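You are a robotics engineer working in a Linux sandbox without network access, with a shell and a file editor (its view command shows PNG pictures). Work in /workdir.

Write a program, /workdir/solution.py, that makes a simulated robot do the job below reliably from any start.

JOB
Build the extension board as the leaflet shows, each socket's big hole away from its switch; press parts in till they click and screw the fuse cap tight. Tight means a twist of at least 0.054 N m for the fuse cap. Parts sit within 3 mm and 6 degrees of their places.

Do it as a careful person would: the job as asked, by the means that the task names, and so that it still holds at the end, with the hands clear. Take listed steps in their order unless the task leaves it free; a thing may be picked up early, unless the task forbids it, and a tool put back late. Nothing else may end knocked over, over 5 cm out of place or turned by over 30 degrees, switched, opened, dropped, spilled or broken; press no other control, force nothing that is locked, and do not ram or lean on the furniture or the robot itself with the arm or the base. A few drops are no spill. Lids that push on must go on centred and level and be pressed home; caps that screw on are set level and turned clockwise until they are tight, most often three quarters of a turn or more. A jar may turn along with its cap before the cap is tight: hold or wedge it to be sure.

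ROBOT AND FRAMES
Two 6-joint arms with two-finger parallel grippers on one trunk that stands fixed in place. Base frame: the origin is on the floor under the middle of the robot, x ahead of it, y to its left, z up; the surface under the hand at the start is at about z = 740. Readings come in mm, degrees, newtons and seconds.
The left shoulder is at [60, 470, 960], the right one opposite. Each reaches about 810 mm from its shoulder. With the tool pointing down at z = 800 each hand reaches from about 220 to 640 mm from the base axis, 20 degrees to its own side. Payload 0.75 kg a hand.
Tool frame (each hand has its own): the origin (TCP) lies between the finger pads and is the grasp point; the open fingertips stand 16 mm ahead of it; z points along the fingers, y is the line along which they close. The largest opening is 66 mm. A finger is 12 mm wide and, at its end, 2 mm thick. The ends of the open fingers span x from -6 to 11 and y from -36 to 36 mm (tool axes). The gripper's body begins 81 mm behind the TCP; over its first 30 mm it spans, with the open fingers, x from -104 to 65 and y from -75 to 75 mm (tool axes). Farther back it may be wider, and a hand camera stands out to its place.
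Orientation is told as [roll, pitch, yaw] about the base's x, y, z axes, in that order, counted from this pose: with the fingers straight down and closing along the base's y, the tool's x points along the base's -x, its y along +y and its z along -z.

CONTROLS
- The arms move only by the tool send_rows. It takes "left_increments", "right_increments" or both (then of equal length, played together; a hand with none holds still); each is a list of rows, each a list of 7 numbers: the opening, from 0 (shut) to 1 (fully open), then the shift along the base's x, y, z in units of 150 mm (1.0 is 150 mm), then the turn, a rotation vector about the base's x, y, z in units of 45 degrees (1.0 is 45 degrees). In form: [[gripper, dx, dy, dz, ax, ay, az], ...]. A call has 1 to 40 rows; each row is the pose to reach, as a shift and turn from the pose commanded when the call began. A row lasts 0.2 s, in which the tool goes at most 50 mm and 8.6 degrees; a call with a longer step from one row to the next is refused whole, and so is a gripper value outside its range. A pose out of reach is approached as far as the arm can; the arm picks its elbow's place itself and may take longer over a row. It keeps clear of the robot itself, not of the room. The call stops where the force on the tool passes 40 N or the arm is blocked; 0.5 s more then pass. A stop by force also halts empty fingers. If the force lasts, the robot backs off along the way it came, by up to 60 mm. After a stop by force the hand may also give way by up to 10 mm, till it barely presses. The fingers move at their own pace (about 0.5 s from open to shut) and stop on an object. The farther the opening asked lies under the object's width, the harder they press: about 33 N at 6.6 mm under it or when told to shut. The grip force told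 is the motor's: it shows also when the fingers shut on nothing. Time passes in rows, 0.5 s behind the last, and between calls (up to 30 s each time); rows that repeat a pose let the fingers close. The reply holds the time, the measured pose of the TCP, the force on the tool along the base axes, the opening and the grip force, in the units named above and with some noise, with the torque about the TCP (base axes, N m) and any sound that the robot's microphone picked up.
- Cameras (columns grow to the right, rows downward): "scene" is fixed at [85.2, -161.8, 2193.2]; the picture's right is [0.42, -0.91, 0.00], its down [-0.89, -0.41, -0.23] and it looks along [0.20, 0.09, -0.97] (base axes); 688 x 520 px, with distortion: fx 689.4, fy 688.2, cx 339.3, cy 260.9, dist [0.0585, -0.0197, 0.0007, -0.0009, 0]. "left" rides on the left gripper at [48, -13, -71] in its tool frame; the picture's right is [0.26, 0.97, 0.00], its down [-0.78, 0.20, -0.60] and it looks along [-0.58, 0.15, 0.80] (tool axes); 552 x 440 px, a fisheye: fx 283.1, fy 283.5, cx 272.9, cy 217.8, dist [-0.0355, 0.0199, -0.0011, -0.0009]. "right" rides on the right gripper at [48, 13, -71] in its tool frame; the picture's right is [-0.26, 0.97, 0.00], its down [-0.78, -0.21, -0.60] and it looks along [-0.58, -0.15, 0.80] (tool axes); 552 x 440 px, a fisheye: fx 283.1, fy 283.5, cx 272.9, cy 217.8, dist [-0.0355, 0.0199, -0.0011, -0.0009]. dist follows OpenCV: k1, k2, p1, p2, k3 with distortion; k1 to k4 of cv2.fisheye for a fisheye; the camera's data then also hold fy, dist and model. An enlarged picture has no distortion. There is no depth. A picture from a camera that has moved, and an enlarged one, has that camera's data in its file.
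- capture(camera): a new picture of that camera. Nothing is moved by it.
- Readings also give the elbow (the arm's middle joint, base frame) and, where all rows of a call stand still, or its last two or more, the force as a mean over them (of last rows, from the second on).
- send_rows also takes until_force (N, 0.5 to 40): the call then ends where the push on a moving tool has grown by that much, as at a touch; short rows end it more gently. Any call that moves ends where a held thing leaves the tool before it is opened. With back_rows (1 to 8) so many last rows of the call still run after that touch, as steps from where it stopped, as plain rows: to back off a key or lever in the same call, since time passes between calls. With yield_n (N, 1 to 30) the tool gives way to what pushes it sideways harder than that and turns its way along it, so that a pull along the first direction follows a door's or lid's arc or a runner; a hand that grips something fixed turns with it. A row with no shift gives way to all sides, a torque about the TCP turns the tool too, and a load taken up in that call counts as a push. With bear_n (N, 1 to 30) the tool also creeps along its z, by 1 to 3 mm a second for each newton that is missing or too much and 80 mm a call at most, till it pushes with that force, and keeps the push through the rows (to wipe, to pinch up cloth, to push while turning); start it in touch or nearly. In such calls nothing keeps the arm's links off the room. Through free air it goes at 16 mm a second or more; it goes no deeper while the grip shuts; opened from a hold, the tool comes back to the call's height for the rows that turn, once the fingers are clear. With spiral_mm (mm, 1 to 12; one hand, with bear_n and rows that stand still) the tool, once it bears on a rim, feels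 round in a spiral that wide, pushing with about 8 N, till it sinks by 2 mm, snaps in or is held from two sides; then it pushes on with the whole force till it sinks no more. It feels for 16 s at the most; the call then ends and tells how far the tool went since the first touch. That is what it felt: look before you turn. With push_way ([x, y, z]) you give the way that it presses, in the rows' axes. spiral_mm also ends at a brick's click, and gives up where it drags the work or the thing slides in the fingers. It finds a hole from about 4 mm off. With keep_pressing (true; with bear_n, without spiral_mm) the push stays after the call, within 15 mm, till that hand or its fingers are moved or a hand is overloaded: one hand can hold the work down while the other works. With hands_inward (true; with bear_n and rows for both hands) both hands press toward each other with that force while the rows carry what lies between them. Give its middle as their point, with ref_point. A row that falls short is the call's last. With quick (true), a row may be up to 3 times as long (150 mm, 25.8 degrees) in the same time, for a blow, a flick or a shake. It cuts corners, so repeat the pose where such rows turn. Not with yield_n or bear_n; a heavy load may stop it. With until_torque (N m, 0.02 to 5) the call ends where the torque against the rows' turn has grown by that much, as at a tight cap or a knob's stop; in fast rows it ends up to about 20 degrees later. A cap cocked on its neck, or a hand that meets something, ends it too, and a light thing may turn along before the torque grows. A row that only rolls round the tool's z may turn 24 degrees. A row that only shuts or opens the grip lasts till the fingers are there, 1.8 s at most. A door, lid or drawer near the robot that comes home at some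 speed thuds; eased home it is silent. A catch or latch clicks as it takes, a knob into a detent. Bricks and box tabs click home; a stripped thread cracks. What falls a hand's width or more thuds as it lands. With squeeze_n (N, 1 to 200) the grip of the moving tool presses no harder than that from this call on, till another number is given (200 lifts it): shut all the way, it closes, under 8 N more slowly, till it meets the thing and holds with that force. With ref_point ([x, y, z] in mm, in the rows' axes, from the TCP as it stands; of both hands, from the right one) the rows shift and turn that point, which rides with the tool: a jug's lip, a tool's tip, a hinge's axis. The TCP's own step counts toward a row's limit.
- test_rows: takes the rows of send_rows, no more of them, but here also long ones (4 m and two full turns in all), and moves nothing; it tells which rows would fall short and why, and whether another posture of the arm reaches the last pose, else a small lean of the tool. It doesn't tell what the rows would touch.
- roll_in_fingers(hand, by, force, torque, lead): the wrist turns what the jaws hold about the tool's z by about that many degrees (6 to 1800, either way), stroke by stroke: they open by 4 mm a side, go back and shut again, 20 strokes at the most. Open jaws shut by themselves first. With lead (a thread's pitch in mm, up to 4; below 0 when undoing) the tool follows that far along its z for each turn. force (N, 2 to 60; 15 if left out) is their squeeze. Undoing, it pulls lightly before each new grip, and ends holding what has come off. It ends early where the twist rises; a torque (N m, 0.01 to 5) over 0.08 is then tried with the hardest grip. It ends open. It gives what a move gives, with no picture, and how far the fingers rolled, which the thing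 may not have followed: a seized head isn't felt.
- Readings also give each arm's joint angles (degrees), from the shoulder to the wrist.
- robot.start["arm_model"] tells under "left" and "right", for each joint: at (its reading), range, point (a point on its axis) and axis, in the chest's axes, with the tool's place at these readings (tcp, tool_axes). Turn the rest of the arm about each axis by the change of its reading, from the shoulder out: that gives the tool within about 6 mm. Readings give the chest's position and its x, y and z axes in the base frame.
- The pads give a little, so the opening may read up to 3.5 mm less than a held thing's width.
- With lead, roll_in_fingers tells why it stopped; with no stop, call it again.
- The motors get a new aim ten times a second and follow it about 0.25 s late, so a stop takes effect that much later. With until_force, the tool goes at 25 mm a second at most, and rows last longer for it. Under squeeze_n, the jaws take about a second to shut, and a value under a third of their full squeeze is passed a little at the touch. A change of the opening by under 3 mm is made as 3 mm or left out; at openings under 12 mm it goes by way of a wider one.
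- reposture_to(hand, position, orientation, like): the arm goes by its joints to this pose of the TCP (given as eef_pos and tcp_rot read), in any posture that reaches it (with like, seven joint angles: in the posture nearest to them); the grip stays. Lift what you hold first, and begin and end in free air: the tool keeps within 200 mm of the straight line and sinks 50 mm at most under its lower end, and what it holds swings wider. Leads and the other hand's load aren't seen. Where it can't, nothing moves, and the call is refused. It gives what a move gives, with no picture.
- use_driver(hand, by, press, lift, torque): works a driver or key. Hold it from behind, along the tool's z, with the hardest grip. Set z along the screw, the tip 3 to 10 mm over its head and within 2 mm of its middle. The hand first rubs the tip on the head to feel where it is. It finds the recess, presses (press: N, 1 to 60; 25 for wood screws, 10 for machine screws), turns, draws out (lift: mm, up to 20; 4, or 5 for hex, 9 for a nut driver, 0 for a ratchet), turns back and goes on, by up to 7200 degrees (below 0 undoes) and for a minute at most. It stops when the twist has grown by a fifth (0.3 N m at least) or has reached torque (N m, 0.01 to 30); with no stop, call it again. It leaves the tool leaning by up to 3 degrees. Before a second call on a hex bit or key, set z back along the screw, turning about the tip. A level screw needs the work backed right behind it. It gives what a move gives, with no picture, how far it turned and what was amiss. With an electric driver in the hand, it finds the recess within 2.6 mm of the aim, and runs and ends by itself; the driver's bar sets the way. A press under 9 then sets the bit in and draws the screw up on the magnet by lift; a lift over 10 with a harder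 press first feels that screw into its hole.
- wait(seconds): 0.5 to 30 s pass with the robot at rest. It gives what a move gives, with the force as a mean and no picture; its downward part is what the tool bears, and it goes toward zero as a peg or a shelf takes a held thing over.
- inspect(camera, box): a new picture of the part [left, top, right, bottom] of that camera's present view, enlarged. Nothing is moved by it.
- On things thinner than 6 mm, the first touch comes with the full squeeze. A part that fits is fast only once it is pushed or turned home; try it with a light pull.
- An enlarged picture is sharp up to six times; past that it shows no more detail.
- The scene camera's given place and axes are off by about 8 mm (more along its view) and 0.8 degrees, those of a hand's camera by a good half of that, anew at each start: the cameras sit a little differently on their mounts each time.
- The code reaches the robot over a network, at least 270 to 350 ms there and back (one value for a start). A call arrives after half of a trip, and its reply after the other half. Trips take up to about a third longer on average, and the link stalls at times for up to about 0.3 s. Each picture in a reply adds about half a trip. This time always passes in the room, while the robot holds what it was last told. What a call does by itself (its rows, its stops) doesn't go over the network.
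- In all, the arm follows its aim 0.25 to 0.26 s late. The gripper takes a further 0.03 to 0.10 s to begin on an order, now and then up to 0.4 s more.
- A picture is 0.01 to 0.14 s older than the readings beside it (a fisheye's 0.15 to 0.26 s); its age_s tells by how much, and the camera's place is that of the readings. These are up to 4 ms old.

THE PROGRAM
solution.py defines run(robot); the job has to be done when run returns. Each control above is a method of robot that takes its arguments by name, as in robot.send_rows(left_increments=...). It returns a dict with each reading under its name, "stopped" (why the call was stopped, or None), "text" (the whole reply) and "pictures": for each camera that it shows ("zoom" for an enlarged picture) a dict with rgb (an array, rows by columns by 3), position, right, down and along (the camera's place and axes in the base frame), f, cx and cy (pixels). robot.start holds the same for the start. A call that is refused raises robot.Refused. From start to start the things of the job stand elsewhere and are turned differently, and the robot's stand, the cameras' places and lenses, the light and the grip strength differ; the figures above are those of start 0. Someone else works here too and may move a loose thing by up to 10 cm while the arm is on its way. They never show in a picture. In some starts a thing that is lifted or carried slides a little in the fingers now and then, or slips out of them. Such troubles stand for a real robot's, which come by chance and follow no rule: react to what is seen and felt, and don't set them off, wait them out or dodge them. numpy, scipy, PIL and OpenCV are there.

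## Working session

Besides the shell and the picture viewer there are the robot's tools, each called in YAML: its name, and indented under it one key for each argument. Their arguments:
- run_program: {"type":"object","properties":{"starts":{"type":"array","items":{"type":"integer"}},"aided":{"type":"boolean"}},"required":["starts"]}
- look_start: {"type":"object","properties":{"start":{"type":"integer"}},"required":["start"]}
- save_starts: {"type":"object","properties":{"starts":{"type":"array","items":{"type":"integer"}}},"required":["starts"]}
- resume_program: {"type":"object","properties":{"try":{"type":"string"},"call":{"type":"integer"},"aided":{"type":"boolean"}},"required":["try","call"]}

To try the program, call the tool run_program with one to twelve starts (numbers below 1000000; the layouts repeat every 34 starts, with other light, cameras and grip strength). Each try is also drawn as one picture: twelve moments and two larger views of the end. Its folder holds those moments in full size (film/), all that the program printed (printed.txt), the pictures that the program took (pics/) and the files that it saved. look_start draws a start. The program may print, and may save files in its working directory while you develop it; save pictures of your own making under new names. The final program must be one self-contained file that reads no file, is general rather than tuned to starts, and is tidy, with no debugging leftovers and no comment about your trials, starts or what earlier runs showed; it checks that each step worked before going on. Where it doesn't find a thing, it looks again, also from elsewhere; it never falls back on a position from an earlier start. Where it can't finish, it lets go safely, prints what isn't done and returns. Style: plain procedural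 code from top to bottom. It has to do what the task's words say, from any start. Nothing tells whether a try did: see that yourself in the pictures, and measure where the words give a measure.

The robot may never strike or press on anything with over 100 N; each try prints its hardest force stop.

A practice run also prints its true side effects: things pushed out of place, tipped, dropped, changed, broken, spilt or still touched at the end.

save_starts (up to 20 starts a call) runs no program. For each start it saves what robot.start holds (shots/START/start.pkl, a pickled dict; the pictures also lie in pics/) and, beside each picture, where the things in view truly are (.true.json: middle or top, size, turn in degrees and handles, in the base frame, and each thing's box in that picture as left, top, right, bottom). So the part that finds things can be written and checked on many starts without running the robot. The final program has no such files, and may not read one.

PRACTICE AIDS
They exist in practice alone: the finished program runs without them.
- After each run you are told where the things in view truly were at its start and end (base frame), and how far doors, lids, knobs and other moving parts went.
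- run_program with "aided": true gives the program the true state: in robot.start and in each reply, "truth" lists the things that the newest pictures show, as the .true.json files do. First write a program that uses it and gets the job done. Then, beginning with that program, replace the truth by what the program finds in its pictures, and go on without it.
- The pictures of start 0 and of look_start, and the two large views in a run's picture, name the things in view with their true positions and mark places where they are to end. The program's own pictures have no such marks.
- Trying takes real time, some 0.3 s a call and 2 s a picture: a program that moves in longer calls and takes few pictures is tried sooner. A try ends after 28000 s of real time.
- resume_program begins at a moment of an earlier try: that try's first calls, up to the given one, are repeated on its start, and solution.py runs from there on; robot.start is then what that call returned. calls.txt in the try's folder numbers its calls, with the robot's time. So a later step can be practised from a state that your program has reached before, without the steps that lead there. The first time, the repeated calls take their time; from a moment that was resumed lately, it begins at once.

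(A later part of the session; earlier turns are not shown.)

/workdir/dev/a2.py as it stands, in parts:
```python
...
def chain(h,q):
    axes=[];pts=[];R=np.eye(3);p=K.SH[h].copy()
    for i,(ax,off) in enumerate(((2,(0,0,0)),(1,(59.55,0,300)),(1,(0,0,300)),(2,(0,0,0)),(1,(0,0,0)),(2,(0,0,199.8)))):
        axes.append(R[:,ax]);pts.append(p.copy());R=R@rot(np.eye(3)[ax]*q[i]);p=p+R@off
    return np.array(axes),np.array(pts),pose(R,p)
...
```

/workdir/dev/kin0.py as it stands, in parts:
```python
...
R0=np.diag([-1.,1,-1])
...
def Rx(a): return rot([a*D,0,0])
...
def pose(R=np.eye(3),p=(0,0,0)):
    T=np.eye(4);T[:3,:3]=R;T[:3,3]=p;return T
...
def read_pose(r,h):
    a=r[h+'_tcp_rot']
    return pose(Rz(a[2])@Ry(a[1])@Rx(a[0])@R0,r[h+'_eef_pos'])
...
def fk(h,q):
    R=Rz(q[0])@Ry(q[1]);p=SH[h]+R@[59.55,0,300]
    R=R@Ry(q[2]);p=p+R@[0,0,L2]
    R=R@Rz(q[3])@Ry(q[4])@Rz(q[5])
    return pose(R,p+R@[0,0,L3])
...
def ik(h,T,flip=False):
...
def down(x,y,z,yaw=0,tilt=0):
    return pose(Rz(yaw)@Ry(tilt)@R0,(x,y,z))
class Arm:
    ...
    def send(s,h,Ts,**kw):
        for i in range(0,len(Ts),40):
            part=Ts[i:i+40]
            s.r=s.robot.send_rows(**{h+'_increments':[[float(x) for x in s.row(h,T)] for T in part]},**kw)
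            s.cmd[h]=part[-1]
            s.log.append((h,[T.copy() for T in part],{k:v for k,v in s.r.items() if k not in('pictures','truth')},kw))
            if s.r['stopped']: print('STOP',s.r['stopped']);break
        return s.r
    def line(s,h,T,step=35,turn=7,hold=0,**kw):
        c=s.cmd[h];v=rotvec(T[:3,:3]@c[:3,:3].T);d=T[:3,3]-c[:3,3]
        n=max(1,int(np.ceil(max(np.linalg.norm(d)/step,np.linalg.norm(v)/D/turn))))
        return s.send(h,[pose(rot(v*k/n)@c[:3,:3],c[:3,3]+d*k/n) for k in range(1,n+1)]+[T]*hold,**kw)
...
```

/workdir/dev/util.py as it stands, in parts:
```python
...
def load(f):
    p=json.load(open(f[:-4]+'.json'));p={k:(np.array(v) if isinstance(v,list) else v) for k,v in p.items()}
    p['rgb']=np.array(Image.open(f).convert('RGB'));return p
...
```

```bash
cd /workdir; cat > dev/a5.py <<'EOF'
exec(open('dev/a2.py').read().split("if __name__")[0])
for f in sorted(glob.glob('runs/007*/log.pkl')):
    log=pickle.load(open(f,'rb'))
    for h in HANDS:
        E=[];Tq=[];Dr=[]
        for hh,path,r,kw in log:
            if hh!=h or len(path)<6: continue
            q=K.ik(h,K.read_pose(r,h));qc=K.ik(h,path[-1]);q0=K.ik(h,path[0])
            a,p,T=chain(h,q)
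            F=np.array(r[h+'_wrist_force']);M=np.array(r[h+'_moment'])
            tau=np.array([np.dot(a[i],np.cross((T[:3,3]-p[i])/1000,F)+M) for i in range(6)])
            E.append(qc-q);Tq.append(tau);Dr.append(qc-q0)
        E=np.array(E);Tq=np.array(Tq);Dr=np.array(Dr)
        k=[np.polyfit(E[:,i],Tq[:,i],1) for i in range(6)]
        print(f[8:16],h[0],'k',np.array([x[0] for x in k]),'c',np.array([x[1] for x in k]),'res',np.array([np.std(Tq[:,i]-np.polyval(k[i],E[:,i])) for i in range(6)]))
        print('       e+',np.array([np.median(E[Dr[:,i]>3,i]) for i in range(6)]),'e-',np.array([np.median(E[Dr[:,i]<-3,i]) for i in range(6)]),'sd',np.array([np.std(E[Dr[:,i]>3,i]) for i in range(6)]))
print(log[20][2]['text'])
EOF
python3 dev/a5.py 2>&1 | grep -v Warn
```

```text
_start0/ l k [ 0.27  0.09 -0.94 -0.02  0.41 -0.  ] c [ 0.01  0.33  0.05 -0.01  0.36 -0.01] res [0.42 0.53 1.45 0.14 1.15 0.03]
       e+ [-0.17  0.6   0.53  0.47  0.18 -0.25] e- [ 0.05 -1.02 -1.15  0.34 -0.76 -0.16] sd [0.22 0.59 0.83 1.18 1.25 0.5 ]
_start0/ r k [ 0.04  0.32 -0.69  0.02  0.36  0.01] c [ 0.04  0.46 -0.18  0.04  0.18  0.  ] res [0.42 0.48 1.45 0.13 1.19 0.03]
       e+ [ 0.14  0.72 -0.33  0.09  0.85  0.38] e- [ 0.13 -0.76 -1.72 -1.22 -0.04  0.19] sd [0.35 0.47 1.37 0.95 1.16 0.99]
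_start13 l k [ 0.3   0.09 -0.95 -0.04  0.53  0.  ] c [ 0.22  0.36 -0.15 -0.02  0.45 -0.  ] res [0.4  0.49 1.25 0.1  1.01 0.04]
       e+ [-0.23  0.72  0.44  0.25  0.3  -0.33] e- [ 0.01 -0.9  -1.53  0.44 -1.28 -0.25] sd [0.25 0.59 0.84 0.92 1.05 0.66]
_start13 r k [ 0.52 -0.07 -0.5   0.02  0.07  0.02] c [-0.21  0.31 -0.24 -0.01  0.03 -0.01] res [0.38 0.61 1.52 0.11 1.18 0.03]
       e+ [ 0.2   0.56 -0.61 -0.6  -0.18  0.83] e- [ 0.23 -0.75 -1.1  -1.05  0.11  0.44] sd [0.3  0.61 0.97 1.1  1.26 0.85]
_start2/ l k [-0.03 -0.17 -0.97 -0.01  0.33  0.01] c [-0.02  0.21 -0.39 -0.05  0.15  0.  ] res [0.36 0.35 1.33 0.11 0.97 0.03]
       e+ [-0.22  0.69  0.08  0.58  0.32 -0.47] e- [-0.01 -0.64 -1.28  0.54 -0.55 -0.05] sd [0.31 0.55 0.6  0.94 0.89 0.65]
_start2/ r k [ 0.03  0.13 -0.51 -0.04  0.13  0.01] c [ 0.13  0.37  0.03 -0.04  0.15 -0.01] res [0.51 0.5  1.62 0.12 1.39 0.03]
       e+ [ 0.12 -0.03  0.69 -0.51 -0.3   0.4 ] e- [ 0.22 -1.54 -0.42 -1.1  -0.43  0.54] sd [0.26 0.72 0.79 0.79 1.31 0.7 ]
_start27 l k [-0.25 -0.12 -0.95  0.03  0.39 -0.01] c [-0.01  0.34  0.13 -0.05  0.32 -0.  ] res [0.3  0.38 1.37 0.14 0.96 0.03]
       e+ [-0.31  0.32  0.1  -0.06  0.27 -0.27] e- [ 0.05 -0.5  -0.62  0.52 -0.59  0.1 ] sd [0.23 0.51 0.64 0.67 0.84 0.58]
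_start27 r k [-0.21  0.04  0.03  0.01 -0.32  0.01] c [ 0.16  0.31 -0.01 -0.02 -0.17 -0.01] res [0.49 0.46 1.71 0.14 1.28 0.04]
       e+ [ 0.11 -0.42  0.01 -0.24 -0.24  0.37] e- [ 0.16 -1.33 -0.46 -0.93 -0.76  0.22] sd [0.27 1.   0.83 0.91 1.53 0.7 ]
_start30 l k [ 0.07  0.09 -0.34 -0.03  0.32 -0.  ] c [ 0.04  0.26 -0.01 -0.02  0.29  0.  ] res [0.34 0.44 1.37 0.1  0.91 0.03]
       e+ [-0.23  0.42 -0.21  0.22  0.37 -0.41] e- [-0.05 -0.73 -1.25  0.62 -0.42 -0.22] sd [0.14 1.16 0.86 0.91 1.64 0.66]
_start30 r k [ 0.36 -0.09 -0.34  0.03  0.04  0.  ] c [ 0.01  0.26 -0.17  0.03 -0.03 -0.  ] res [0.47 0.48 1.64 0.11 1.33 0.03]
       e+ [ 0.22  0.54  0.04 -0.37 -0.21  0.8 ] e- [ 0.14 -1.06 -1.2  -0.9   0.03  0.11] sd [0.26 0.9  0.83 1.16 1.52 0.75]
_start6/ l k [ 0.42  0.04 -1.56 -0.04  0.56 -0.01] c [ 0.11  0.37 -0.44 -0.02  0.3   0.  ] res [0.35 0.43 1.07 0.13 1.01 0.03]
       e+ [-0.19  0.64 -0.22 -0.39  0.64 -0.29] e- [-0.03 -0.78 -1.39  0.57 -0.38  0.28] sd [0.23 0.38 0.56 0.78 0.86 0.36]
_start6/ r k [-0.07  0.   -0.12 -0.01 -0.02 -0.  ] c [ 0.07  0.36  0.   -0.01 -0.06  0.  ] res [0.54 0.86 1.88 0.11 1.57 0.04]
       e+ [ 0.24 -0.12  0.52 -0.54 -1.03  0.79] e- [ 0.11 -1.4  -0.04 -1.3  -1.3   0.46] sd [0.2  1.29 1.35 1.45 2.13 1.12]
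time_s: 77.9
left_eef_pos: [483.1, 200.1, 868.2]
left_tcp_rot: [4.6, -13.9, -102.0]
left_wrist_force: [-6.4, 2.9, 0.8]
left_mean force: [-5.98, 2.8, -0.03]
left_moment: [-0.01, -0.14, 0.03]
left_opening: 65.9
left_gripper_force: 0.1
left_joint angles: [27.8, 29.8, 0.0, 85.6, 14.4, 57.0, -80.7]
left_elbow: [238.0, 375.9, 1191.0]
right_eef_pos: [329.2, -558.8, 1004.9]
right_tcp_rot: [1.0, 0.1, -19.9]
right_wrist_force: [1.3, -0.2, -0.3]
right_mean force: [0.45, -0.21, 0.03]
right_moment: [0.04, 0.01, 0.02]
right_opening: 65.9
right_gripper_force: 0.0
right_joint angles: [-19.0, -13.1, 0.0, 114.8, 1.0, 78.4, 0.7]
right_elbow: [51.1, -466.9, 1266.0]
left joints allow a turn about the tool's z of: [90.0, -250.0]
chest position: [0.0, 0.0, 959.9]
chest axes: [[1.0, 0.0, 0.0], [0.0, 1.0, 0.0], [0.0, 0.0, 1.0]]
```

```bash
cd /workdir; cat > dev/e5.py <<'EOF'
import pickle,time
def euler(R): return [float(a) for a in Rotation.from_matrix(R@R0).as_euler('xyz',degrees=True)]
def like(h,q):
    s=-1 if h=='left' else 1
    return [float(x) for x in (s*q[0],q[1],0,q[2],s*q[3],q[4],s*q[5])]
def run(robot):
    A=Arm(robot);rec=[];rng=np.random.default_rng(1)
    def note(name,h):
        rec.append((name,h,A.cmd[h].copy(),{k:v for k,v in A.r.items() if k not in('pictures','truth')}))
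    def repo(h,T):
        A.r=robot.reposture_to(hand=h,position=[float(x) for x in T[:3,3]],orientation=euler(T[:3,:3]),like=like(h,ik(h,T)))
        A.cmd[h]=T;note('repo',h);print(A.r['text'].split('\n')[0],A.r['stopped'],np.round(ik(h,T)-ik(h,read_pose(A.r,h)),2))
    repo('right',down(330,-560,1000,-20));print(A.r['text'])
    band=np.array([.2,.65,.45,.4,.2,.3])
    h='left'
    for T in (down(430,130,880,0),pose(Rx(-30)@R0,(430,0,880)),down(330,380,860,30)):
        repo(h,T);q=ik(h,T)
        for s in (1,3,10):
            A.r=robot.wait(seconds=s);note('wait',h)
        for k in [*range(1,8),*range(6,-8,-1),*range(-6,1)]:
            A.send(h,[fk(h,q+band*k*.35)]);note('stair',h)
        for k in (5,-5):
            A.send(h,[fk(h,q+band*k*.5),fk(h,q+band*k)]);note('step',h)
            for s in (.5,2,8):
                A.r=robot.wait(seconds=s);note('wait',h)
            A.send(h,[fk(h,q+band*k*.5),fk(h,q)]);note('back',h)
        for rep in (1,2):
            for t in range(4):
                A.send(h,[fk(h,q+band*rng.choice([-3,3],6))]*2);note('away',h)
                A.send(h,[fk(h,q)]+[fk(h,q+band*a*(-1)**i) for i,a in enumerate((1.6,1.4,1.2,1.05,.9,.75,.6,.45)) for _ in range(rep)]+[fk(h,q)]);note('dither%d'%rep,h)
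    pickle.dump(rec,open('rec.pkl','wb'))
EOF
cat dev/kin0.py dev/e5.py > solution.py
```

```text
(no output)
```

run_program:
  starts: [0,1]

```text
start 0: the program ran to its end; ended at 347 s after 175 calls; force stops 0; side effects: none; picture: runs/008_start0/film.png
truly, at the start (base frame, mm): board shell middle [438.0, 24.0, 757.0], turned -91.0 degrees; earth rail middle [377.0, 322.0, 748.0], turned -67.0 degrees; neutral rail middle [305.0, 364.0, 748.0], turned 87.0 degrees; live rail middle [247.0, 272.0, 748.0], turned 89.0 degrees; surge guard middle [242.0, -253.0, 748.0], turned 26.0 degrees; grid frame middle [564.0, 444.0, 746.0], turned -69.0 degrees; socket module middle [594.0, 174.0, 754.0], turned 115.0 degrees; switch module middle [458.0, -195.0, 751.0], turned 3.0 degrees; socket module middle [311.0, 103.0, 754.0], turned -75.0 degrees; switch module middle [285.0, -402.0, 751.0], turned 12.0 degrees; socket module middle [333.0, 35.0, 754.0], turned 176.0 degrees; switch module middle [342.0, -306.0, 751.0], turned 134.0 degrees; socket module middle [325.0, -158.0, 754.0], turned 103.0 degrees; switch module middle [387.0, -382.0, 751.0], turned -23.0 degrees; charging module middle [303.0, -91.0, 751.0], turned -168.0 degrees; pilot lamp middle [556.0, 267.0, 747.0], turned 33.0 degrees
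truly, at the end (base frame, mm): board shell middle [438.0, 24.0, 757.0], turned -91.0 degrees; earth rail middle [377.0, 322.0, 748.0], turned -67.0 degrees; neutral rail middle [305.0, 364.0, 748.0], turned 87.0 degrees; live rail middle [247.0, 272.0, 748.0], turned 89.0 degrees; surge guard middle [242.0, -253.0, 748.0], turned 26.0 degrees; grid frame middle [564.0, 444.0, 746.0], turned -69.0 degrees; socket module middle [594.0, 174.0, 754.0], turned 115.0 degrees; switch module middle [458.0, -195.0, 751.0], turned 3.0 degrees; socket module middle [311.0, 103.0, 754.0], turned -75.0 degrees; switch module middle [285.0, -402.0, 751.0], turned 12.0 degrees; socket module middle [333.0, 35.0, 754.0], turned 176.0 degrees; switch module middle [342.0, -306.0, 751.0], turned 134.0 degrees; socket module middle [325.0, -158.0, 754.0], turned 103.0 degrees; switch module middle [387.0, -382.0, 751.0], turned -23.0 degrees; charging module middle [303.0, -91.0, 751.0], turned -168.0 degrees; pilot lamp middle [556.0, 267.0, 747.0], turned 33.0 degrees
time_s: 2.2 None [-0.22 -0.98  0.13  0.07 -0.35  0.07]
time_s: 2.2
left_eef_pos: [383.5, 163.8, 987.0]
left_tcp_rot: [0.7, 0.7, -0.2]
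left_wrist_force: [-0.5, 0.5, -0.7]
left_moment: [0.01, -0.03, 0.01]
left_opening: 66.1
left_gripper_force: 0.0
left_joint angles: [43.4, 18.5, 0.0, 79.0, 0.0, 83.6, 43.2]
left_elbow: [170.0, 366.1, 1226.1]
right_eef_pos: [330.3, -559.2, 995.8]
right_tcp_rot: [-0.1, 1.2, -19.7]
right_wrist_force: [4.3, -1.4, 1.6]
right_moment: [-0.01, 0.13, 0.01]
right_opening: 66.1
right_gripper_force: 0.1
right_joint angles: [-18.2, -11.8, 0.0, 115.4, -0.1, 77.6, 1.5]
right_elbow: [57.0, -468.9, 1265.9]
chest position: [0.1, 0.0, 960.0]
chest axes: [[1.0, -0.0001, 0.0], [0.0001, 1.0, 0.0], [0.0, 0.0, 1.0]]
time_s: 3.5 None [ 0.22 -0.11 -1.26 -0.06 -0.05  0.03]
time_s: 118.0 None [ 0.06 -0.37 -0.89 -0.63 -0.35  0.35]
time_s: 233.7 None [ 0.24 -1.22  0.22  0.19 -0.19  0.01]

start 1: the program ran to its end; ended at 357 s after 175 calls; force stops 0; side effects: none; picture: runs/008_start1/film.png
truly, at the start (base frame, mm): board shell middle [385.0, 230.0, 757.0], turned -90.0 degrees; earth rail middle [551.0, 478.0, 748.0], turned -101.0 degrees; neutral rail middle [327.0, 499.0, 748.0], turned -90.0 degrees; live rail middle [262.0, 538.0, 748.0], turned 89.0 degrees; cartridge fuse middle [491.0, 177.0, 760.0], turned -86.0 degrees; surge guard middle [273.0, 113.0, 748.0], turned -87.0 degrees; grid frame middle [445.0, 535.0, 746.0], turned -90.0 degrees; socket module middle [240.0, 386.0, 754.0], turned 95.0 degrees; switch module middle [234.0, 60.0, 751.0], turned 85.0 degrees; socket module middle [269.0, 275.0, 754.0], turned 29.0 degrees; switch module middle [488.0, 84.0, 751.0], turned 138.0 degrees; socket module middle [274.0, 171.0, 754.0], turned -104.0 degrees; switch module middle [334.0, -262.0, 751.0], turned 88.0 degrees; socket module middle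 [314.0, 7.0, 754.0], turned -5.0 degrees; switch module middle [355.0, -198.0, 751.0], turned -18.0 degrees; charging module middle [250.0, -77.0, 751.0], turned -134.0 degrees
truly, at the end (base frame, mm): board shell middle [385.0, 230.0, 757.0], turned -90.0 degrees; earth rail middle [551.0, 478.0, 748.0], turned -101.0 degrees; neutral rail middle [327.0, 499.0, 748.0], turned -90.0 degrees; live rail middle [262.0, 538.0, 748.0], turned 89.0 degrees; cartridge fuse middle [491.0, 177.0, 760.0], turned -86.0 degrees; surge guard middle [273.0, 113.0, 748.0], turned -87.0 degrees; grid frame middle [445.0, 535.0, 746.0], turned -90.0 degrees; socket module middle [240.0, 386.0, 754.0], turned 95.0 degrees; switch module middle [234.0, 60.0, 751.0], turned 85.0 degrees; socket module middle [269.0, 275.0, 754.0], turned 29.0 degrees; switch module middle [488.0, 84.0, 751.0], turned 138.0 degrees; socket module middle [274.0, 171.0, 754.0], turned -104.0 degrees; switch module middle [334.0, -262.0, 751.0], turned 88.0 degrees; socket module middle [314.0, 7.0, 754.0], turned -5.0 degrees; switch module middle [355.0, -198.0, 751.0], turned -18.0 degrees; charging module middle [250.0, -77.0, 751.0], turned -134.0 degrees
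time_s: 2.7 None [-0.05 -1.14  0.01 -0.04 -0.27  0.06]
time_s: 2.7
left_eef_pos: [377.9, 378.3, 1004.0]
left_tcp_rot: [0.2, 0.7, -0.2]
left_wrist_force: [-1.1, 0.1, -1.3]
left_moment: [-0.01, -0.1, 0.03]
left_opening: 66.0
left_gripper_force: 0.0
left_joint angles: [16.1, -3.8, 0.0, 105.2, 0.0, 79.4, 15.9]
left_elbow: [97.9, 458.8, 1262.9]
right_eef_pos: [330.0, -559.6, 994.4]
right_tcp_rot: [0.0, 1.4, -19.9]
right_wrist_force: [5.7, -1.6, 1.6]
right_moment: [0.01, 0.17, -0.01]
right_opening: 66.0
right_gripper_force: 0.1
right_joint angles: [-18.4, -11.6, 0.0, 115.4, 0.0, 77.6, 1.5]
right_elbow: [57.8, -469.1, 1265.9]
chest position: [-0.1, 0.2, 959.9]
chest axes: [[1.0, -0.0001, 0.0], [0.0001, 1.0, 0.0], [0.0, 0.0, 1.0]]
time_s: 4.5 None [ 0.17 -0.3  -0.84  0.01 -0.2  -0.34]
time_s: 122.5 None [-0.05 -0.46 -0.5  -0.58 -0.82  0.42]
time_s: 240.8 None [ 0.01 -1.08  0.03  0.29 -0.22 -0.29]
```

```bash
cd /workdir; cat > dev/a6.py <<'EOF'
exec(open('dev/a2.py').read().split("if __name__")[0])
rec=pickle.load(open(sys.argv[1]+'/rec.pkl','rb'))
for name,h,T,r in rec[1:int(sys.argv[2])]:
    if name=='repo': q0=K.ik(h,T);print()
    if name=='away': continue
    R=K.read_pose(r,h);q=K.ik(h,R);qc=K.ik(h,T)
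    print('%-7s %6.1f'%(name,r['time_s']),'c2 %5.2f'%(qc-q0)[1],'c-q',' '.join('%5.2f'%x for x in qc-q),'| pos',' '.join('%5.1f'%x for x in R[:3,3]-T[:3,3]),'| F',r[h+'_wrist_force'])
EOF
python3 dev/a6.py runs/008_start0 118
```

```text
repo       3.5 c2  0.00 c-q  0.22 -0.11 -1.26 -0.06 -0.05  0.03 | pos  -6.2   3.4  -7.1 | F [-5.5, 4.3, 0.4]
wait       5.3 c2  0.00 c-q  0.18 -0.21 -1.12 -0.06  0.05 -0.01 | pos  -5.3   3.0  -7.3 | F [-5.0, 5.2, -0.8]
wait       9.1 c2  0.00 c-q  0.21 -0.22 -1.06 -0.05  0.14  0.02 | pos  -5.0   2.4  -7.1 | F [-4.0, 3.7, 0.1]
wait      19.9 c2  0.00 c-q  0.17 -0.43 -0.74 -0.12  0.11  0.00 | pos  -3.7   2.0  -7.4 | F [-2.1, 2.6, 0.7]
stair     20.8 c2  0.23 c-q  0.24 -0.32 -0.56 -0.14  0.14  0.16 | pos  -3.2   0.8  -5.5 | F [-3.5, 3.1, 0.2]
stair     21.8 c2  0.45 c-q  0.11 -0.24 -0.47  0.14  0.28 -0.08 | pos  -2.3   0.2  -4.4 | F [-1.1, 1.6, 1.2]
stair     22.8 c2  0.68 c-q  0.16 -0.30 -0.12 -0.04  0.18  0.00 | pos  -1.2  -0.6  -3.2 | F [-0.7, 0.1, 1.7]
stair     23.8 c2  0.91 c-q  0.18 -0.27 -0.34  0.08  0.40  0.06 | pos  -1.9  -0.8  -4.0 | F [0.4, 0.4, 1.2]
stair     24.8 c2  1.14 c-q  0.06 -0.30 -0.23  0.26  0.27 -0.04 | pos  -1.5  -0.5  -3.7 | F [0.2, -0.6, 1.8]
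stair     25.8 c2  1.37 c-q  0.14 -0.24 -0.28  0.07  0.31  0.07 | pos  -1.5  -0.5  -3.4 | F [0.0, -0.3, 1.6]
stair     26.7 c2  1.59 c-q  0.11 -0.32 -0.14  0.26  0.36  0.15 | pos  -1.3  -1.3  -3.5 | F [0.0, 0.0, 3.0]
stair     27.7 c2  1.37 c-q  0.04 -0.51 -0.43  0.03  0.17 -0.02 | pos  -2.2   1.4  -6.4 | F [-2.2, 1.0, 1.6]
stair     28.7 c2  1.14 c-q -0.06 -0.77 -0.52 -0.04 -0.00 -0.19 | pos  -2.6   3.3  -9.1 | F [-1.2, 1.2, -0.3]
stair     29.7 c2  0.91 c-q -0.10 -0.98 -0.70 -0.17 -0.08 -0.16 | pos  -3.3   4.8 -11.7 | F [-3.6, 3.7, -0.5]
stair     30.7 c2  0.68 c-q -0.17 -1.28 -0.55 -0.00 -0.26 -0.28 | pos  -3.4   5.1 -13.6 | F [-3.2, 2.4, -0.8]
stair     31.7 c2  0.45 c-q  0.02 -1.45 -0.75 -0.12 -0.05 -0.22 | pos  -4.7   4.5 -16.2 | F [2.6, -1.1, -1.5]
stair     32.6 c2  0.23 c-q -0.04 -1.66 -0.52 -0.23 -0.25 -0.22 | pos  -3.8   5.1 -16.9 | F [-2.1, 2.0, -2.5]
stair     33.6 c2 -0.00 c-q -0.12 -1.88 -0.60  0.01 -0.36 -0.26 | pos  -4.7   5.7 -19.2 | F [0.6, 0.9, -1.9]
stair     34.6 c2 -0.23 c-q -0.15 -2.05 -0.77 -0.04 -0.26 -0.25 | pos  -5.0   6.5 -21.6 | F [1.6, -1.6, -2.7]
stair     35.6 c2 -0.46 c-q -0.23 -2.29 -0.47 -0.01 -0.36 -0.41 | pos  -3.8   6.3 -22.3 | F [1.1, 0.4, -3.2]
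stair     36.6 c2 -0.68 c-q -0.24 -2.47 -0.35  0.01 -0.47 -0.51 | pos  -3.8   6.3 -23.4 | F [0.7, -1.2, -3.5]
stair     37.6 c2 -0.91 c-q -0.15 -2.16 -0.54 -0.07 -0.06 -0.06 | pos  -3.3   5.2 -21.7 | F [2.5, -1.9, -2.5]
stair     38.6 c2 -1.14 c-q -0.23 -1.98 -0.73 -0.04 -0.08 -0.11 | pos  -3.4   6.1 -21.2 | F [3.7, -2.7, -2.8]
stair     39.6 c2 -1.37 c-q -0.28 -2.24 -0.75  0.04 -0.19 -0.27 | pos  -3.8   6.7 -23.6 | F [0.9, -0.2, -3.0]
stair     40.5 c2 -1.59 c-q -0.29 -2.13 -0.56  0.23 -0.10 -0.32 | pos  -3.0   5.3 -21.8 | F [4.3, -3.2, -1.7]
stair     41.7 c2 -1.37 c-q -0.22 -1.86 -0.39  0.37  0.06 -0.22 | pos  -2.5   3.3 -18.5 | F [3.0, -3.1, -2.4]
stair     42.7 c2 -1.14 c-q -0.16 -1.68 -0.12  0.29 -0.01 -0.15 | pos  -1.7   2.3 -15.5 | F [3.5, -2.8, -0.9]
stair     43.7 c2 -0.91 c-q -0.08 -1.39 -0.17  0.05  0.14 -0.02 | pos  -1.2   1.9 -13.1 | F [4.8, -4.0, -0.9]
stair     44.7 c2 -0.68 c-q -0.02 -1.14 -0.20  0.18  0.10  0.08 | pos  -1.9   1.2 -11.1 | F [4.1, -3.5, 1.1]
stair     45.7 c2 -0.46 c-q  0.06 -0.87 -0.41  0.16  0.07  0.25 | pos  -2.9   1.3  -9.7 | F [-0.5, 0.1, -0.5]
stair     46.6 c2 -0.23 c-q  0.11 -0.71 -0.20  0.13 -0.11 -0.11 | pos  -2.8   0.6  -7.3 | F [-2.0, 2.4, -0.3]
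stair     47.6 c2 -0.00 c-q  0.22 -0.49 -0.08  0.05 -0.07  0.00 | pos  -2.4  -0.6  -4.7 | F [1.6, -1.4, 1.9]
step      48.8 c2  3.25 c-q  0.08 -0.22 -0.06  0.28  0.37 -0.08 | pos  -0.7  -1.5  -2.3 | F [0.4, -1.0, 2.2]
wait      50.1 c2  3.25 c-q  0.04 -0.31 -0.15  0.25  0.27 -0.13 | pos  -1.2  -0.5  -3.4 | F [0.8, -0.6, 1.4]
wait      52.9 c2  3.25 c-q -0.00 -0.27 -0.35  0.31  0.36 -0.19 | pos  -1.7   0.1  -4.0 | F [0.4, 0.1, 2.7]
wait      61.6 c2  3.25 c-q -0.01 -0.36 -0.55  0.14  0.38 -0.15 | pos  -2.2   1.4  -5.6 | F [-1.8, 1.4, 0.2]
back      63.0 c2 -0.00 c-q -0.09 -2.07 -0.82 -0.13 -0.07  0.02 | pos  -5.0   6.2 -22.0 | F [-0.3, -0.4, -3.4]
step      64.2 c2 -3.25 c-q -0.11 -1.97 -1.20 -0.17  0.04 -0.21 | pos  -4.2   6.2 -24.2 | F [-0.3, 0.7, -2.8]
wait      65.5 c2 -3.25 c-q -0.12 -1.99 -0.78 -0.16 -0.08 -0.22 | pos  -3.0   5.1 -22.2 | F [0.6, -0.2, -2.7]
wait      68.3 c2 -3.25 c-q -0.11 -1.88 -0.80 -0.16 -0.03 -0.21 | pos  -2.9   4.9 -21.3 | F [1.1, -0.7, -2.8]
wait      77.0 c2 -3.25 c-q -0.06 -1.68 -0.60 -0.16 -0.01 -0.17 | pos  -2.3   3.7 -18.4 | F [1.8, -1.0, -1.3]
back      78.2 c2 -0.00 c-q  0.08 -0.35  0.04  0.06  0.10 -0.04 | pos  -0.6  -0.7  -2.9 | F [0.3, 0.2, 1.0]
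dither1   82.3 c2 -0.00 c-q -0.03 -1.64 -0.75 -0.03  0.06  0.06 | pos  -4.4   4.5 -18.0 | F [0.5, 0.5, -3.0]
dither1   86.3 c2 -0.00 c-q -0.07 -1.84 -0.34 -0.10 -0.08 -0.05 | pos  -3.0   4.0 -17.7 | F [-0.3, 0.3, -3.4]
dither1   90.2 c2 -0.00 c-q -0.03 -1.74 -0.40 -0.09  0.15 -0.12 | pos  -2.7   3.3 -17.1 | F [3.8, -4.2, -1.2]
dither1   94.2 c2 -0.00 c-q -0.06 -0.96 -0.50  0.23 -0.11 -0.14 | pos  -3.4   2.8 -10.8 | F [0.0, -0.1, 0.6]
dither2   99.8 c2 -0.00 c-q  0.00 -1.39 -0.29  0.08 -0.02  0.06 | pos  -2.9   2.3 -13.6 | F [0.2, 0.5, -0.4]
dither2  105.4 c2 -0.00 c-q -0.06 -1.20 -0.44  0.06 -0.21 -0.20 | pos  -3.3   3.5 -12.6 | F [-2.6, 1.9, -2.1]
dither2  111.0 c2 -0.00 c-q -0.04 -1.34 -0.11 -0.07 -0.11 -0.12 | pos  -1.8   2.4 -12.2 | F [4.7, -4.1, -0.7]
dither2  116.5 c2 -0.00 c-q  0.01 -1.28 -0.24  0.01  0.04 -0.01 | pos  -2.3   2.0 -12.4 | F [3.0, -1.3, -0.2]

repo     118.0 c2  0.00 c-q  0.06 -0.37 -0.89 -0.63 -0.35  0.35 | pos  -4.0   4.9 -10.3 | F [-6.1, 6.1, 0.7]
wait     119.8 c2  0.00 c-q  0.05 -0.47 -0.70 -0.55 -0.38  0.32 | pos  -3.6   4.3 -10.1 | F [-5.9, 4.9, 0.9]
wait     123.6 c2  0.00 c-q  0.03 -0.52 -0.58 -0.50 -0.36  0.39 | pos  -3.1   3.9  -9.8 | F [-4.0, 4.0, -0.5]
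wait     134.4 c2  0.00 c-q  0.05 -0.61 -0.43 -0.47 -0.28  0.36 | pos  -2.6   3.2  -9.7 | F [-2.5, 1.2, -0.1]
stair    135.4 c2  0.23 c-q  0.12 -0.40 -0.46 -0.09  0.32  0.01 | pos  -1.9   0.9  -6.7 | F [-2.9, 1.7, 1.4]
stair    136.4 c2  0.45 c-q  0.18 -0.34 -0.33  0.11  0.19  0.06 | pos  -2.6  -0.2  -5.2 | F [1.5, -1.0, 2.2]
stair    137.4 c2  0.68 c-q  0.16 -0.58 -0.42 -0.15 -0.36  0.15 | pos  -4.3   2.0  -9.0 | F [-5.2, 6.0, -0.2]
stair    138.4 c2  0.91 c-q  0.16 -0.47 -0.25  0.14  0.03 -0.03 | pos  -2.8   0.1  -6.2 | F [1.9, -2.4, 2.5]
stair    139.4 c2  1.14 c-q  0.19 -0.23 -0.41  0.12  0.32 -0.01 | pos  -2.5  -0.3  -4.4 | F [0.7, -0.2, 2.3]
stair    140.4 c2  1.37 c-q  0.10 -0.27 -0.43  0.26  0.22 -0.02 | pos  -2.4   0.3  -4.9 | F [-0.3, -0.2, 1.7]
stair    141.5 c2  1.59 c-q  0.17 -0.31 -0.25 -0.31  0.18  0.30 | pos  -1.7   0.5  -4.8 | F [-1.0, -0.1, 1.4]
stair    142.4 c2  1.37 c-q  0.06 -0.65 -0.42 -0.24 -0.19  0.09 | pos  -3.1   2.7  -9.5 | F [-2.2, 1.2, 0.1]
stair    143.4 c2  1.14 c-q  0.02 -0.89 -0.41 -0.44 -0.39  0.09 | pos  -3.3   4.0 -12.3 | F [-3.7, 3.5, 0.4]
stair    144.4 c2  0.91 c-q -0.05 -1.09 -0.63 -0.58 -0.01  0.24 | pos  -2.4   5.1 -15.6 | F [0.7, 1.0, -0.5]
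stair    145.4 c2  0.68 c-q -0.17 -1.40 -0.22 -0.33 -0.27  0.24 | pos  -1.5   4.6 -16.3 | F [2.3, -0.9, -0.4]
stair    146.4 c2  0.45 c-q -0.18 -1.57 -0.46 -0.42 -0.16  0.11 | pos  -1.9   5.8 -19.5 | F [-2.0, 1.1, -0.9]
stair    147.3 c2  0.23 c-q -0.17 -1.75 -0.63 -0.35 -0.16  0.09 | pos  -2.8   6.3 -22.3 | F [0.3, -0.3, -2.0]
stair    148.3 c2  0.00 c-q -0.20 -1.90 -0.66 -0.03 -0.13  0.04 | pos  -3.1   6.0 -23.7 | F [2.8, -2.2, -1.5]
stair    149.3 c2 -0.23 c-q -0.17 -2.13 -0.58 -0.19 -0.11  0.02 | pos  -3.0   6.0 -25.9 | F [3.4, -3.6, -2.3]
stair    150.3 c2 -0.46 c-q -0.16 -2.32 -0.59 -0.34 -0.21  0.14 | pos  -3.3   6.6 -28.2 | F [3.9, -2.6, -2.6]
stair    151.3 c2 -0.68 c-q -0.19 -2.15 -0.71 -0.19  0.10  0.03 | pos  -2.5   6.0 -26.8 | F [5.2, -5.1, -2.1]
stair    152.4 c2 -0.91 c-q -0.05 -2.27 -0.56 -0.51 -0.30  0.28 | pos  -3.8   6.0 -28.0 | F [1.1, 0.4, -3.7]
stair    153.4 c2 -1.14 c-q -0.11 -2.24 -0.75 -0.46 -0.16  0.14 | pos  -3.5   6.5 -28.7 | F [2.3, -3.1, -2.8]
stair    154.4 c2 -1.36 c-q -0.12 -2.40 -0.71 -0.56 -0.26  0.11 | pos  -3.4   6.8 -30.4 | F [1.5, -0.5, -3.7]
stair    155.3 c2 -1.59 c-q -0.19 -2.54 -0.40 -0.25 -0.49 -0.08 | pos  -3.0   6.0 -30.0 | F [-0.2, -1.3, -3.8]
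stair    156.4 c2 -1.36 c-q -0.12 -2.27 -0.12  0.09 -0.34 -0.08 | pos  -2.5   3.5 -24.7 | F [6.0, -7.2, -1.8]
stair    157.4 c2 -1.14 c-q -0.03 -1.99 -0.16 -0.17  0.05  0.03 | pos  -1.7   2.8 -22.0 | F [4.7, -5.6, -1.5]
stair    158.4 c2 -0.91 c-q  0.05 -1.74 -0.28 -0.11  0.00  0.12 | pos  -2.8   2.5 -20.1 | F [2.9, -3.7, -1.4]
stair    159.4 c2 -0.68 c-q  0.12 -1.54 -0.21 -0.01  0.08  0.34 | pos  -2.9   1.3 -17.2 | F [4.8, -5.0, -0.2]
stair    160.5 c2 -0.46 c-q  0.16 -1.25 -0.48 -0.02  0.27  0.29 | pos  -3.3   1.5 -15.7 | F [1.1, -1.5, -0.4]
stair    161.7 c2 -0.23 c-q  0.24 -1.05 -0.21 -0.19 -0.15  0.41 | pos  -3.9   0.9 -12.6 | F [0.4, -0.9, 0.6]
stair    162.6 c2  0.00 c-q  0.18 -0.80 -0.19 -0.08 -0.09  0.39 | pos  -3.1   0.6  -9.6 | F [-1.6, -0.1, 0.9]
step     163.8 c2  3.25 c-q  0.09 -0.48  0.12  0.19  0.10  0.12 | pos  -1.0  -0.8  -3.8 | F [1.1, -0.4, 1.7]
wait     165.1 c2  3.25 c-q  0.11 -0.59  0.17  0.11 -0.09  0.25 | pos  -1.6  -0.4  -4.9 | F [1.2, -1.1, 3.5]
wait     167.9 c2  3.25 c-q  0.08 -0.56 -0.03  0.11 -0.07  0.20 | pos  -2.1   0.4  -5.7 | F [0.5, -1.1, 0.8]
wait     176.7 c2  3.25 c-q  0.08 -0.67 -0.22  0.11 -0.06  0.19 | pos  -3.0   1.3  -7.8 | F [-0.3, 0.5, 1.8]
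back     177.8 c2  0.00 c-q -0.15 -2.23 -1.07 -0.12 -0.18 -0.21 | pos  -5.5   7.8 -29.7 | F [1.5, -0.2, -3.9]
step     179.1 c2 -3.25 c-q -0.14 -2.10 -1.11  0.02  0.13 -0.16 | pos  -2.8   5.1 -29.4 | F [0.2, -0.9, -3.4]
wait     180.4 c2 -3.25 c-q -0.13 -2.04 -1.02  0.01  0.12 -0.15 | pos  -2.5   4.8 -28.2 | F [2.2, -2.4, -2.9]
wait     183.2 c2 -3.25 c-q -0.10 -1.98 -0.93 -0.01  0.13 -0.11 | pos  -2.4   4.3 -27.0 | F [2.2, -2.1, -2.0]
wait     192.0 c2 -3.25 c-q -0.08 -1.77 -0.81  0.00  0.22 -0.15 | pos  -1.8   3.5 -23.9 | F [2.9, -1.7, -1.8]
back     193.2 c2  0.00 c-q -0.01 -0.10 -0.60  0.25  0.43 -0.09 | pos  -1.1   1.0  -4.0 | F [1.1, -0.6, 1.9]
dither1  197.1 c2  0.00 c-q -0.07 -1.89 -0.35 -0.23  0.09  0.06 | pos  -2.2   4.1 -21.9 | F [6.2, -5.3, -1.6]
dither1  201.1 c2  0.00 c-q -0.13 -0.87 -0.52 -0.21 -0.14  0.33 | pos  -1.7   4.2 -12.5 | F [-2.0, 2.5, 0.6]
dither1  205.1 c2  0.00 c-q -0.04 -1.75 -0.40  0.14 -0.15 -0.28 | pos  -3.7   3.5 -20.5 | F [3.5, -3.3, -1.3]
dither1  209.1 c2  0.00 c-q -0.06 -1.71 -0.63 -0.10  0.44  0.08 | pos  -2.1   4.0 -21.3 | F [3.5, -4.1, -1.9]
dither2  214.7 c2  0.00 c-q -0.04 -1.20 -0.29 -0.25 -0.14  0.22 | pos  -2.0   3.3 -14.6 | F [-2.2, 2.8, -1.6]
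dither2  220.3 c2  0.00 c-q -0.00 -1.45 -0.57  0.03 -0.18 -0.18 | pos  -4.1   3.8 -18.6 | F [0.2, -1.2, -1.1]
dither2  225.8 c2  0.00 c-q -0.02 -1.43 -0.25  0.12  0.03 -0.10 | pos  -2.3   2.3 -16.2 | F [2.2, -2.8, -0.9]
dither2  231.5 c2  0.00 c-q  0.01 -1.25 -0.53 -0.06  0.19  0.04 | pos  -2.6   2.9 -16.1 | F [2.7, -1.8, -0.9]

repo     233.7 c2  0.00 c-q  0.24 -1.22  0.22  0.19 -0.19  0.01 | pos  -1.8  -1.2  -5.2 | F [4.9, -2.2, -1.4]
```

```bash
cd /workdir; cat > dev/e6.py <<'EOF'
exec_marker=0
import pickle,time
def euler(R): return [float(a) for a in Rotation.from_matrix(R@R0).as_euler('xyz',degrees=True)]
def like(h,q):
    s=-1 if h=='left' else 1
    return [float(x) for x in (s*q[0],q[1],0,q[2],s*q[3],q[4],s*q[5])]
def run(robot):
    A=Arm(robot);rec=[];rng=np.random.default_rng(1)
    def note(name,h):
        rec.append((name,h,A.cmd[h].copy(),{k:v for k,v in A.r.items() if k not in('pictures','truth')}))
    def repo(h,T):
        A.r=robot.reposture_to(hand=h,position=[float(x) for x in T[:3,3]],orientation=euler(T[:3,:3]),like=like(h,ik(h,T)))
        A.cmd[h]=T;note('repo',h)
    repo('right',down(330,-560,1000,-20))
    h='left';T=down(430,130,880,0)
    repo(h,T);q=ik(h,T)
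    for k in range(6): A.send(h,[T]);note('still',h)
    for k in range(1,16): A.send(h,[fk(h,q+np.array([0,0,0,0,1,0])*k*.08)]);note('q5',h)
    repo(h,T)
    for k in range(1,16): A.send(h,[fk(h,q+np.array([0,0,1,0,0,0])*k*.12)]);note('q3',h)
    repo(h,T)
    for k in range(1,16): A.line(h,down(430,130,880-2*k),step=2.1);note('z1',h)
    repo(h,T)
    for k in range(1,16): A.line(h,down(430,130,880-2*k),step=.41);note('z5',h)
    repo(h,T)
    for k in range(1,9): A.line(h,down(430,130,880-6*k),step=1.01);note('z6',h)
    for k in range(6):
        A.line(h,down(430+rng.uniform(-30,30),130+rng.uniform(-30,30),900));A.line(h,down(430,130,870));A.line(h,down(430,130,840),step=3.01);note('rep',h)
    pickle.dump(rec,open('rec.pkl','wb'))
EOF
cat dev/kin0.py dev/e6.py > solution.py
```

```text
(no output)
```

run_program:
  starts: [0]

```text
start 0: the program ran to its end; ended at 132 s after 98 calls; force stops 0; side effects: none; picture: runs/009_start0/film.png
truly, at the start (base frame, mm): board shell middle [438.0, 24.0, 757.0], turned -91.0 degrees; earth rail middle [377.0, 322.0, 748.0], turned -67.0 degrees; neutral rail middle [305.0, 364.0, 748.0], turned 87.0 degrees; live rail middle [247.0, 272.0, 748.0], turned 89.0 degrees; surge guard middle [242.0, -253.0, 748.0], turned 26.0 degrees; grid frame middle [564.0, 444.0, 746.0], turned -69.0 degrees; socket module middle [594.0, 174.0, 754.0], turned 115.0 degrees; switch module middle [458.0, -195.0, 751.0], turned 3.0 degrees; socket module middle [311.0, 103.0, 754.0], turned -75.0 degrees; switch module middle [285.0, -402.0, 751.0], turned 12.0 degrees; socket module middle [333.0, 35.0, 754.0], turned 176.0 degrees; switch module middle [342.0, -306.0, 751.0], turned 134.0 degrees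; socket module middle [325.0, -158.0, 754.0], turned 103.0 degrees; switch module middle [387.0, -382.0, 751.0], turned -23.0 degrees; charging module middle [303.0, -91.0, 751.0], turned -168.0 degrees; pilot lamp middle [556.0, 267.0, 747.0], turned 33.0 degrees
truly, at the end (base frame, mm): board shell middle [438.0, 24.0, 757.0], turned -91.0 degrees; earth rail middle [377.0, 322.0, 748.0], turned -67.0 degrees; neutral rail middle [305.0, 364.0, 748.0], turned 87.0 degrees; live rail middle [247.0, 272.0, 748.0], turned 89.0 degrees; surge guard middle [242.0, -253.0, 748.0], turned 26.0 degrees; grid frame middle [564.0, 444.0, 746.0], turned -69.0 degrees; socket module middle [594.0, 174.0, 754.0], turned 115.0 degrees; switch module middle [458.0, -195.0, 751.0], turned 3.0 degrees; socket module middle [311.0, 103.0, 754.0], turned -75.0 degrees; switch module middle [285.0, -402.0, 751.0], turned 12.0 degrees; socket module middle [333.0, 35.0, 754.0], turned 176.0 degrees; switch module middle [342.0, -306.0, 751.0], turned 134.0 degrees; socket module middle [325.0, -158.0, 754.0], turned 103.0 degrees; switch module middle [387.0, -382.0, 751.0], turned -23.0 degrees; charging module middle [303.0, -91.0, 751.0], turned -168.0 degrees; pilot lamp middle [556.0, 267.0, 747.0], turned 33.0 degrees
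```

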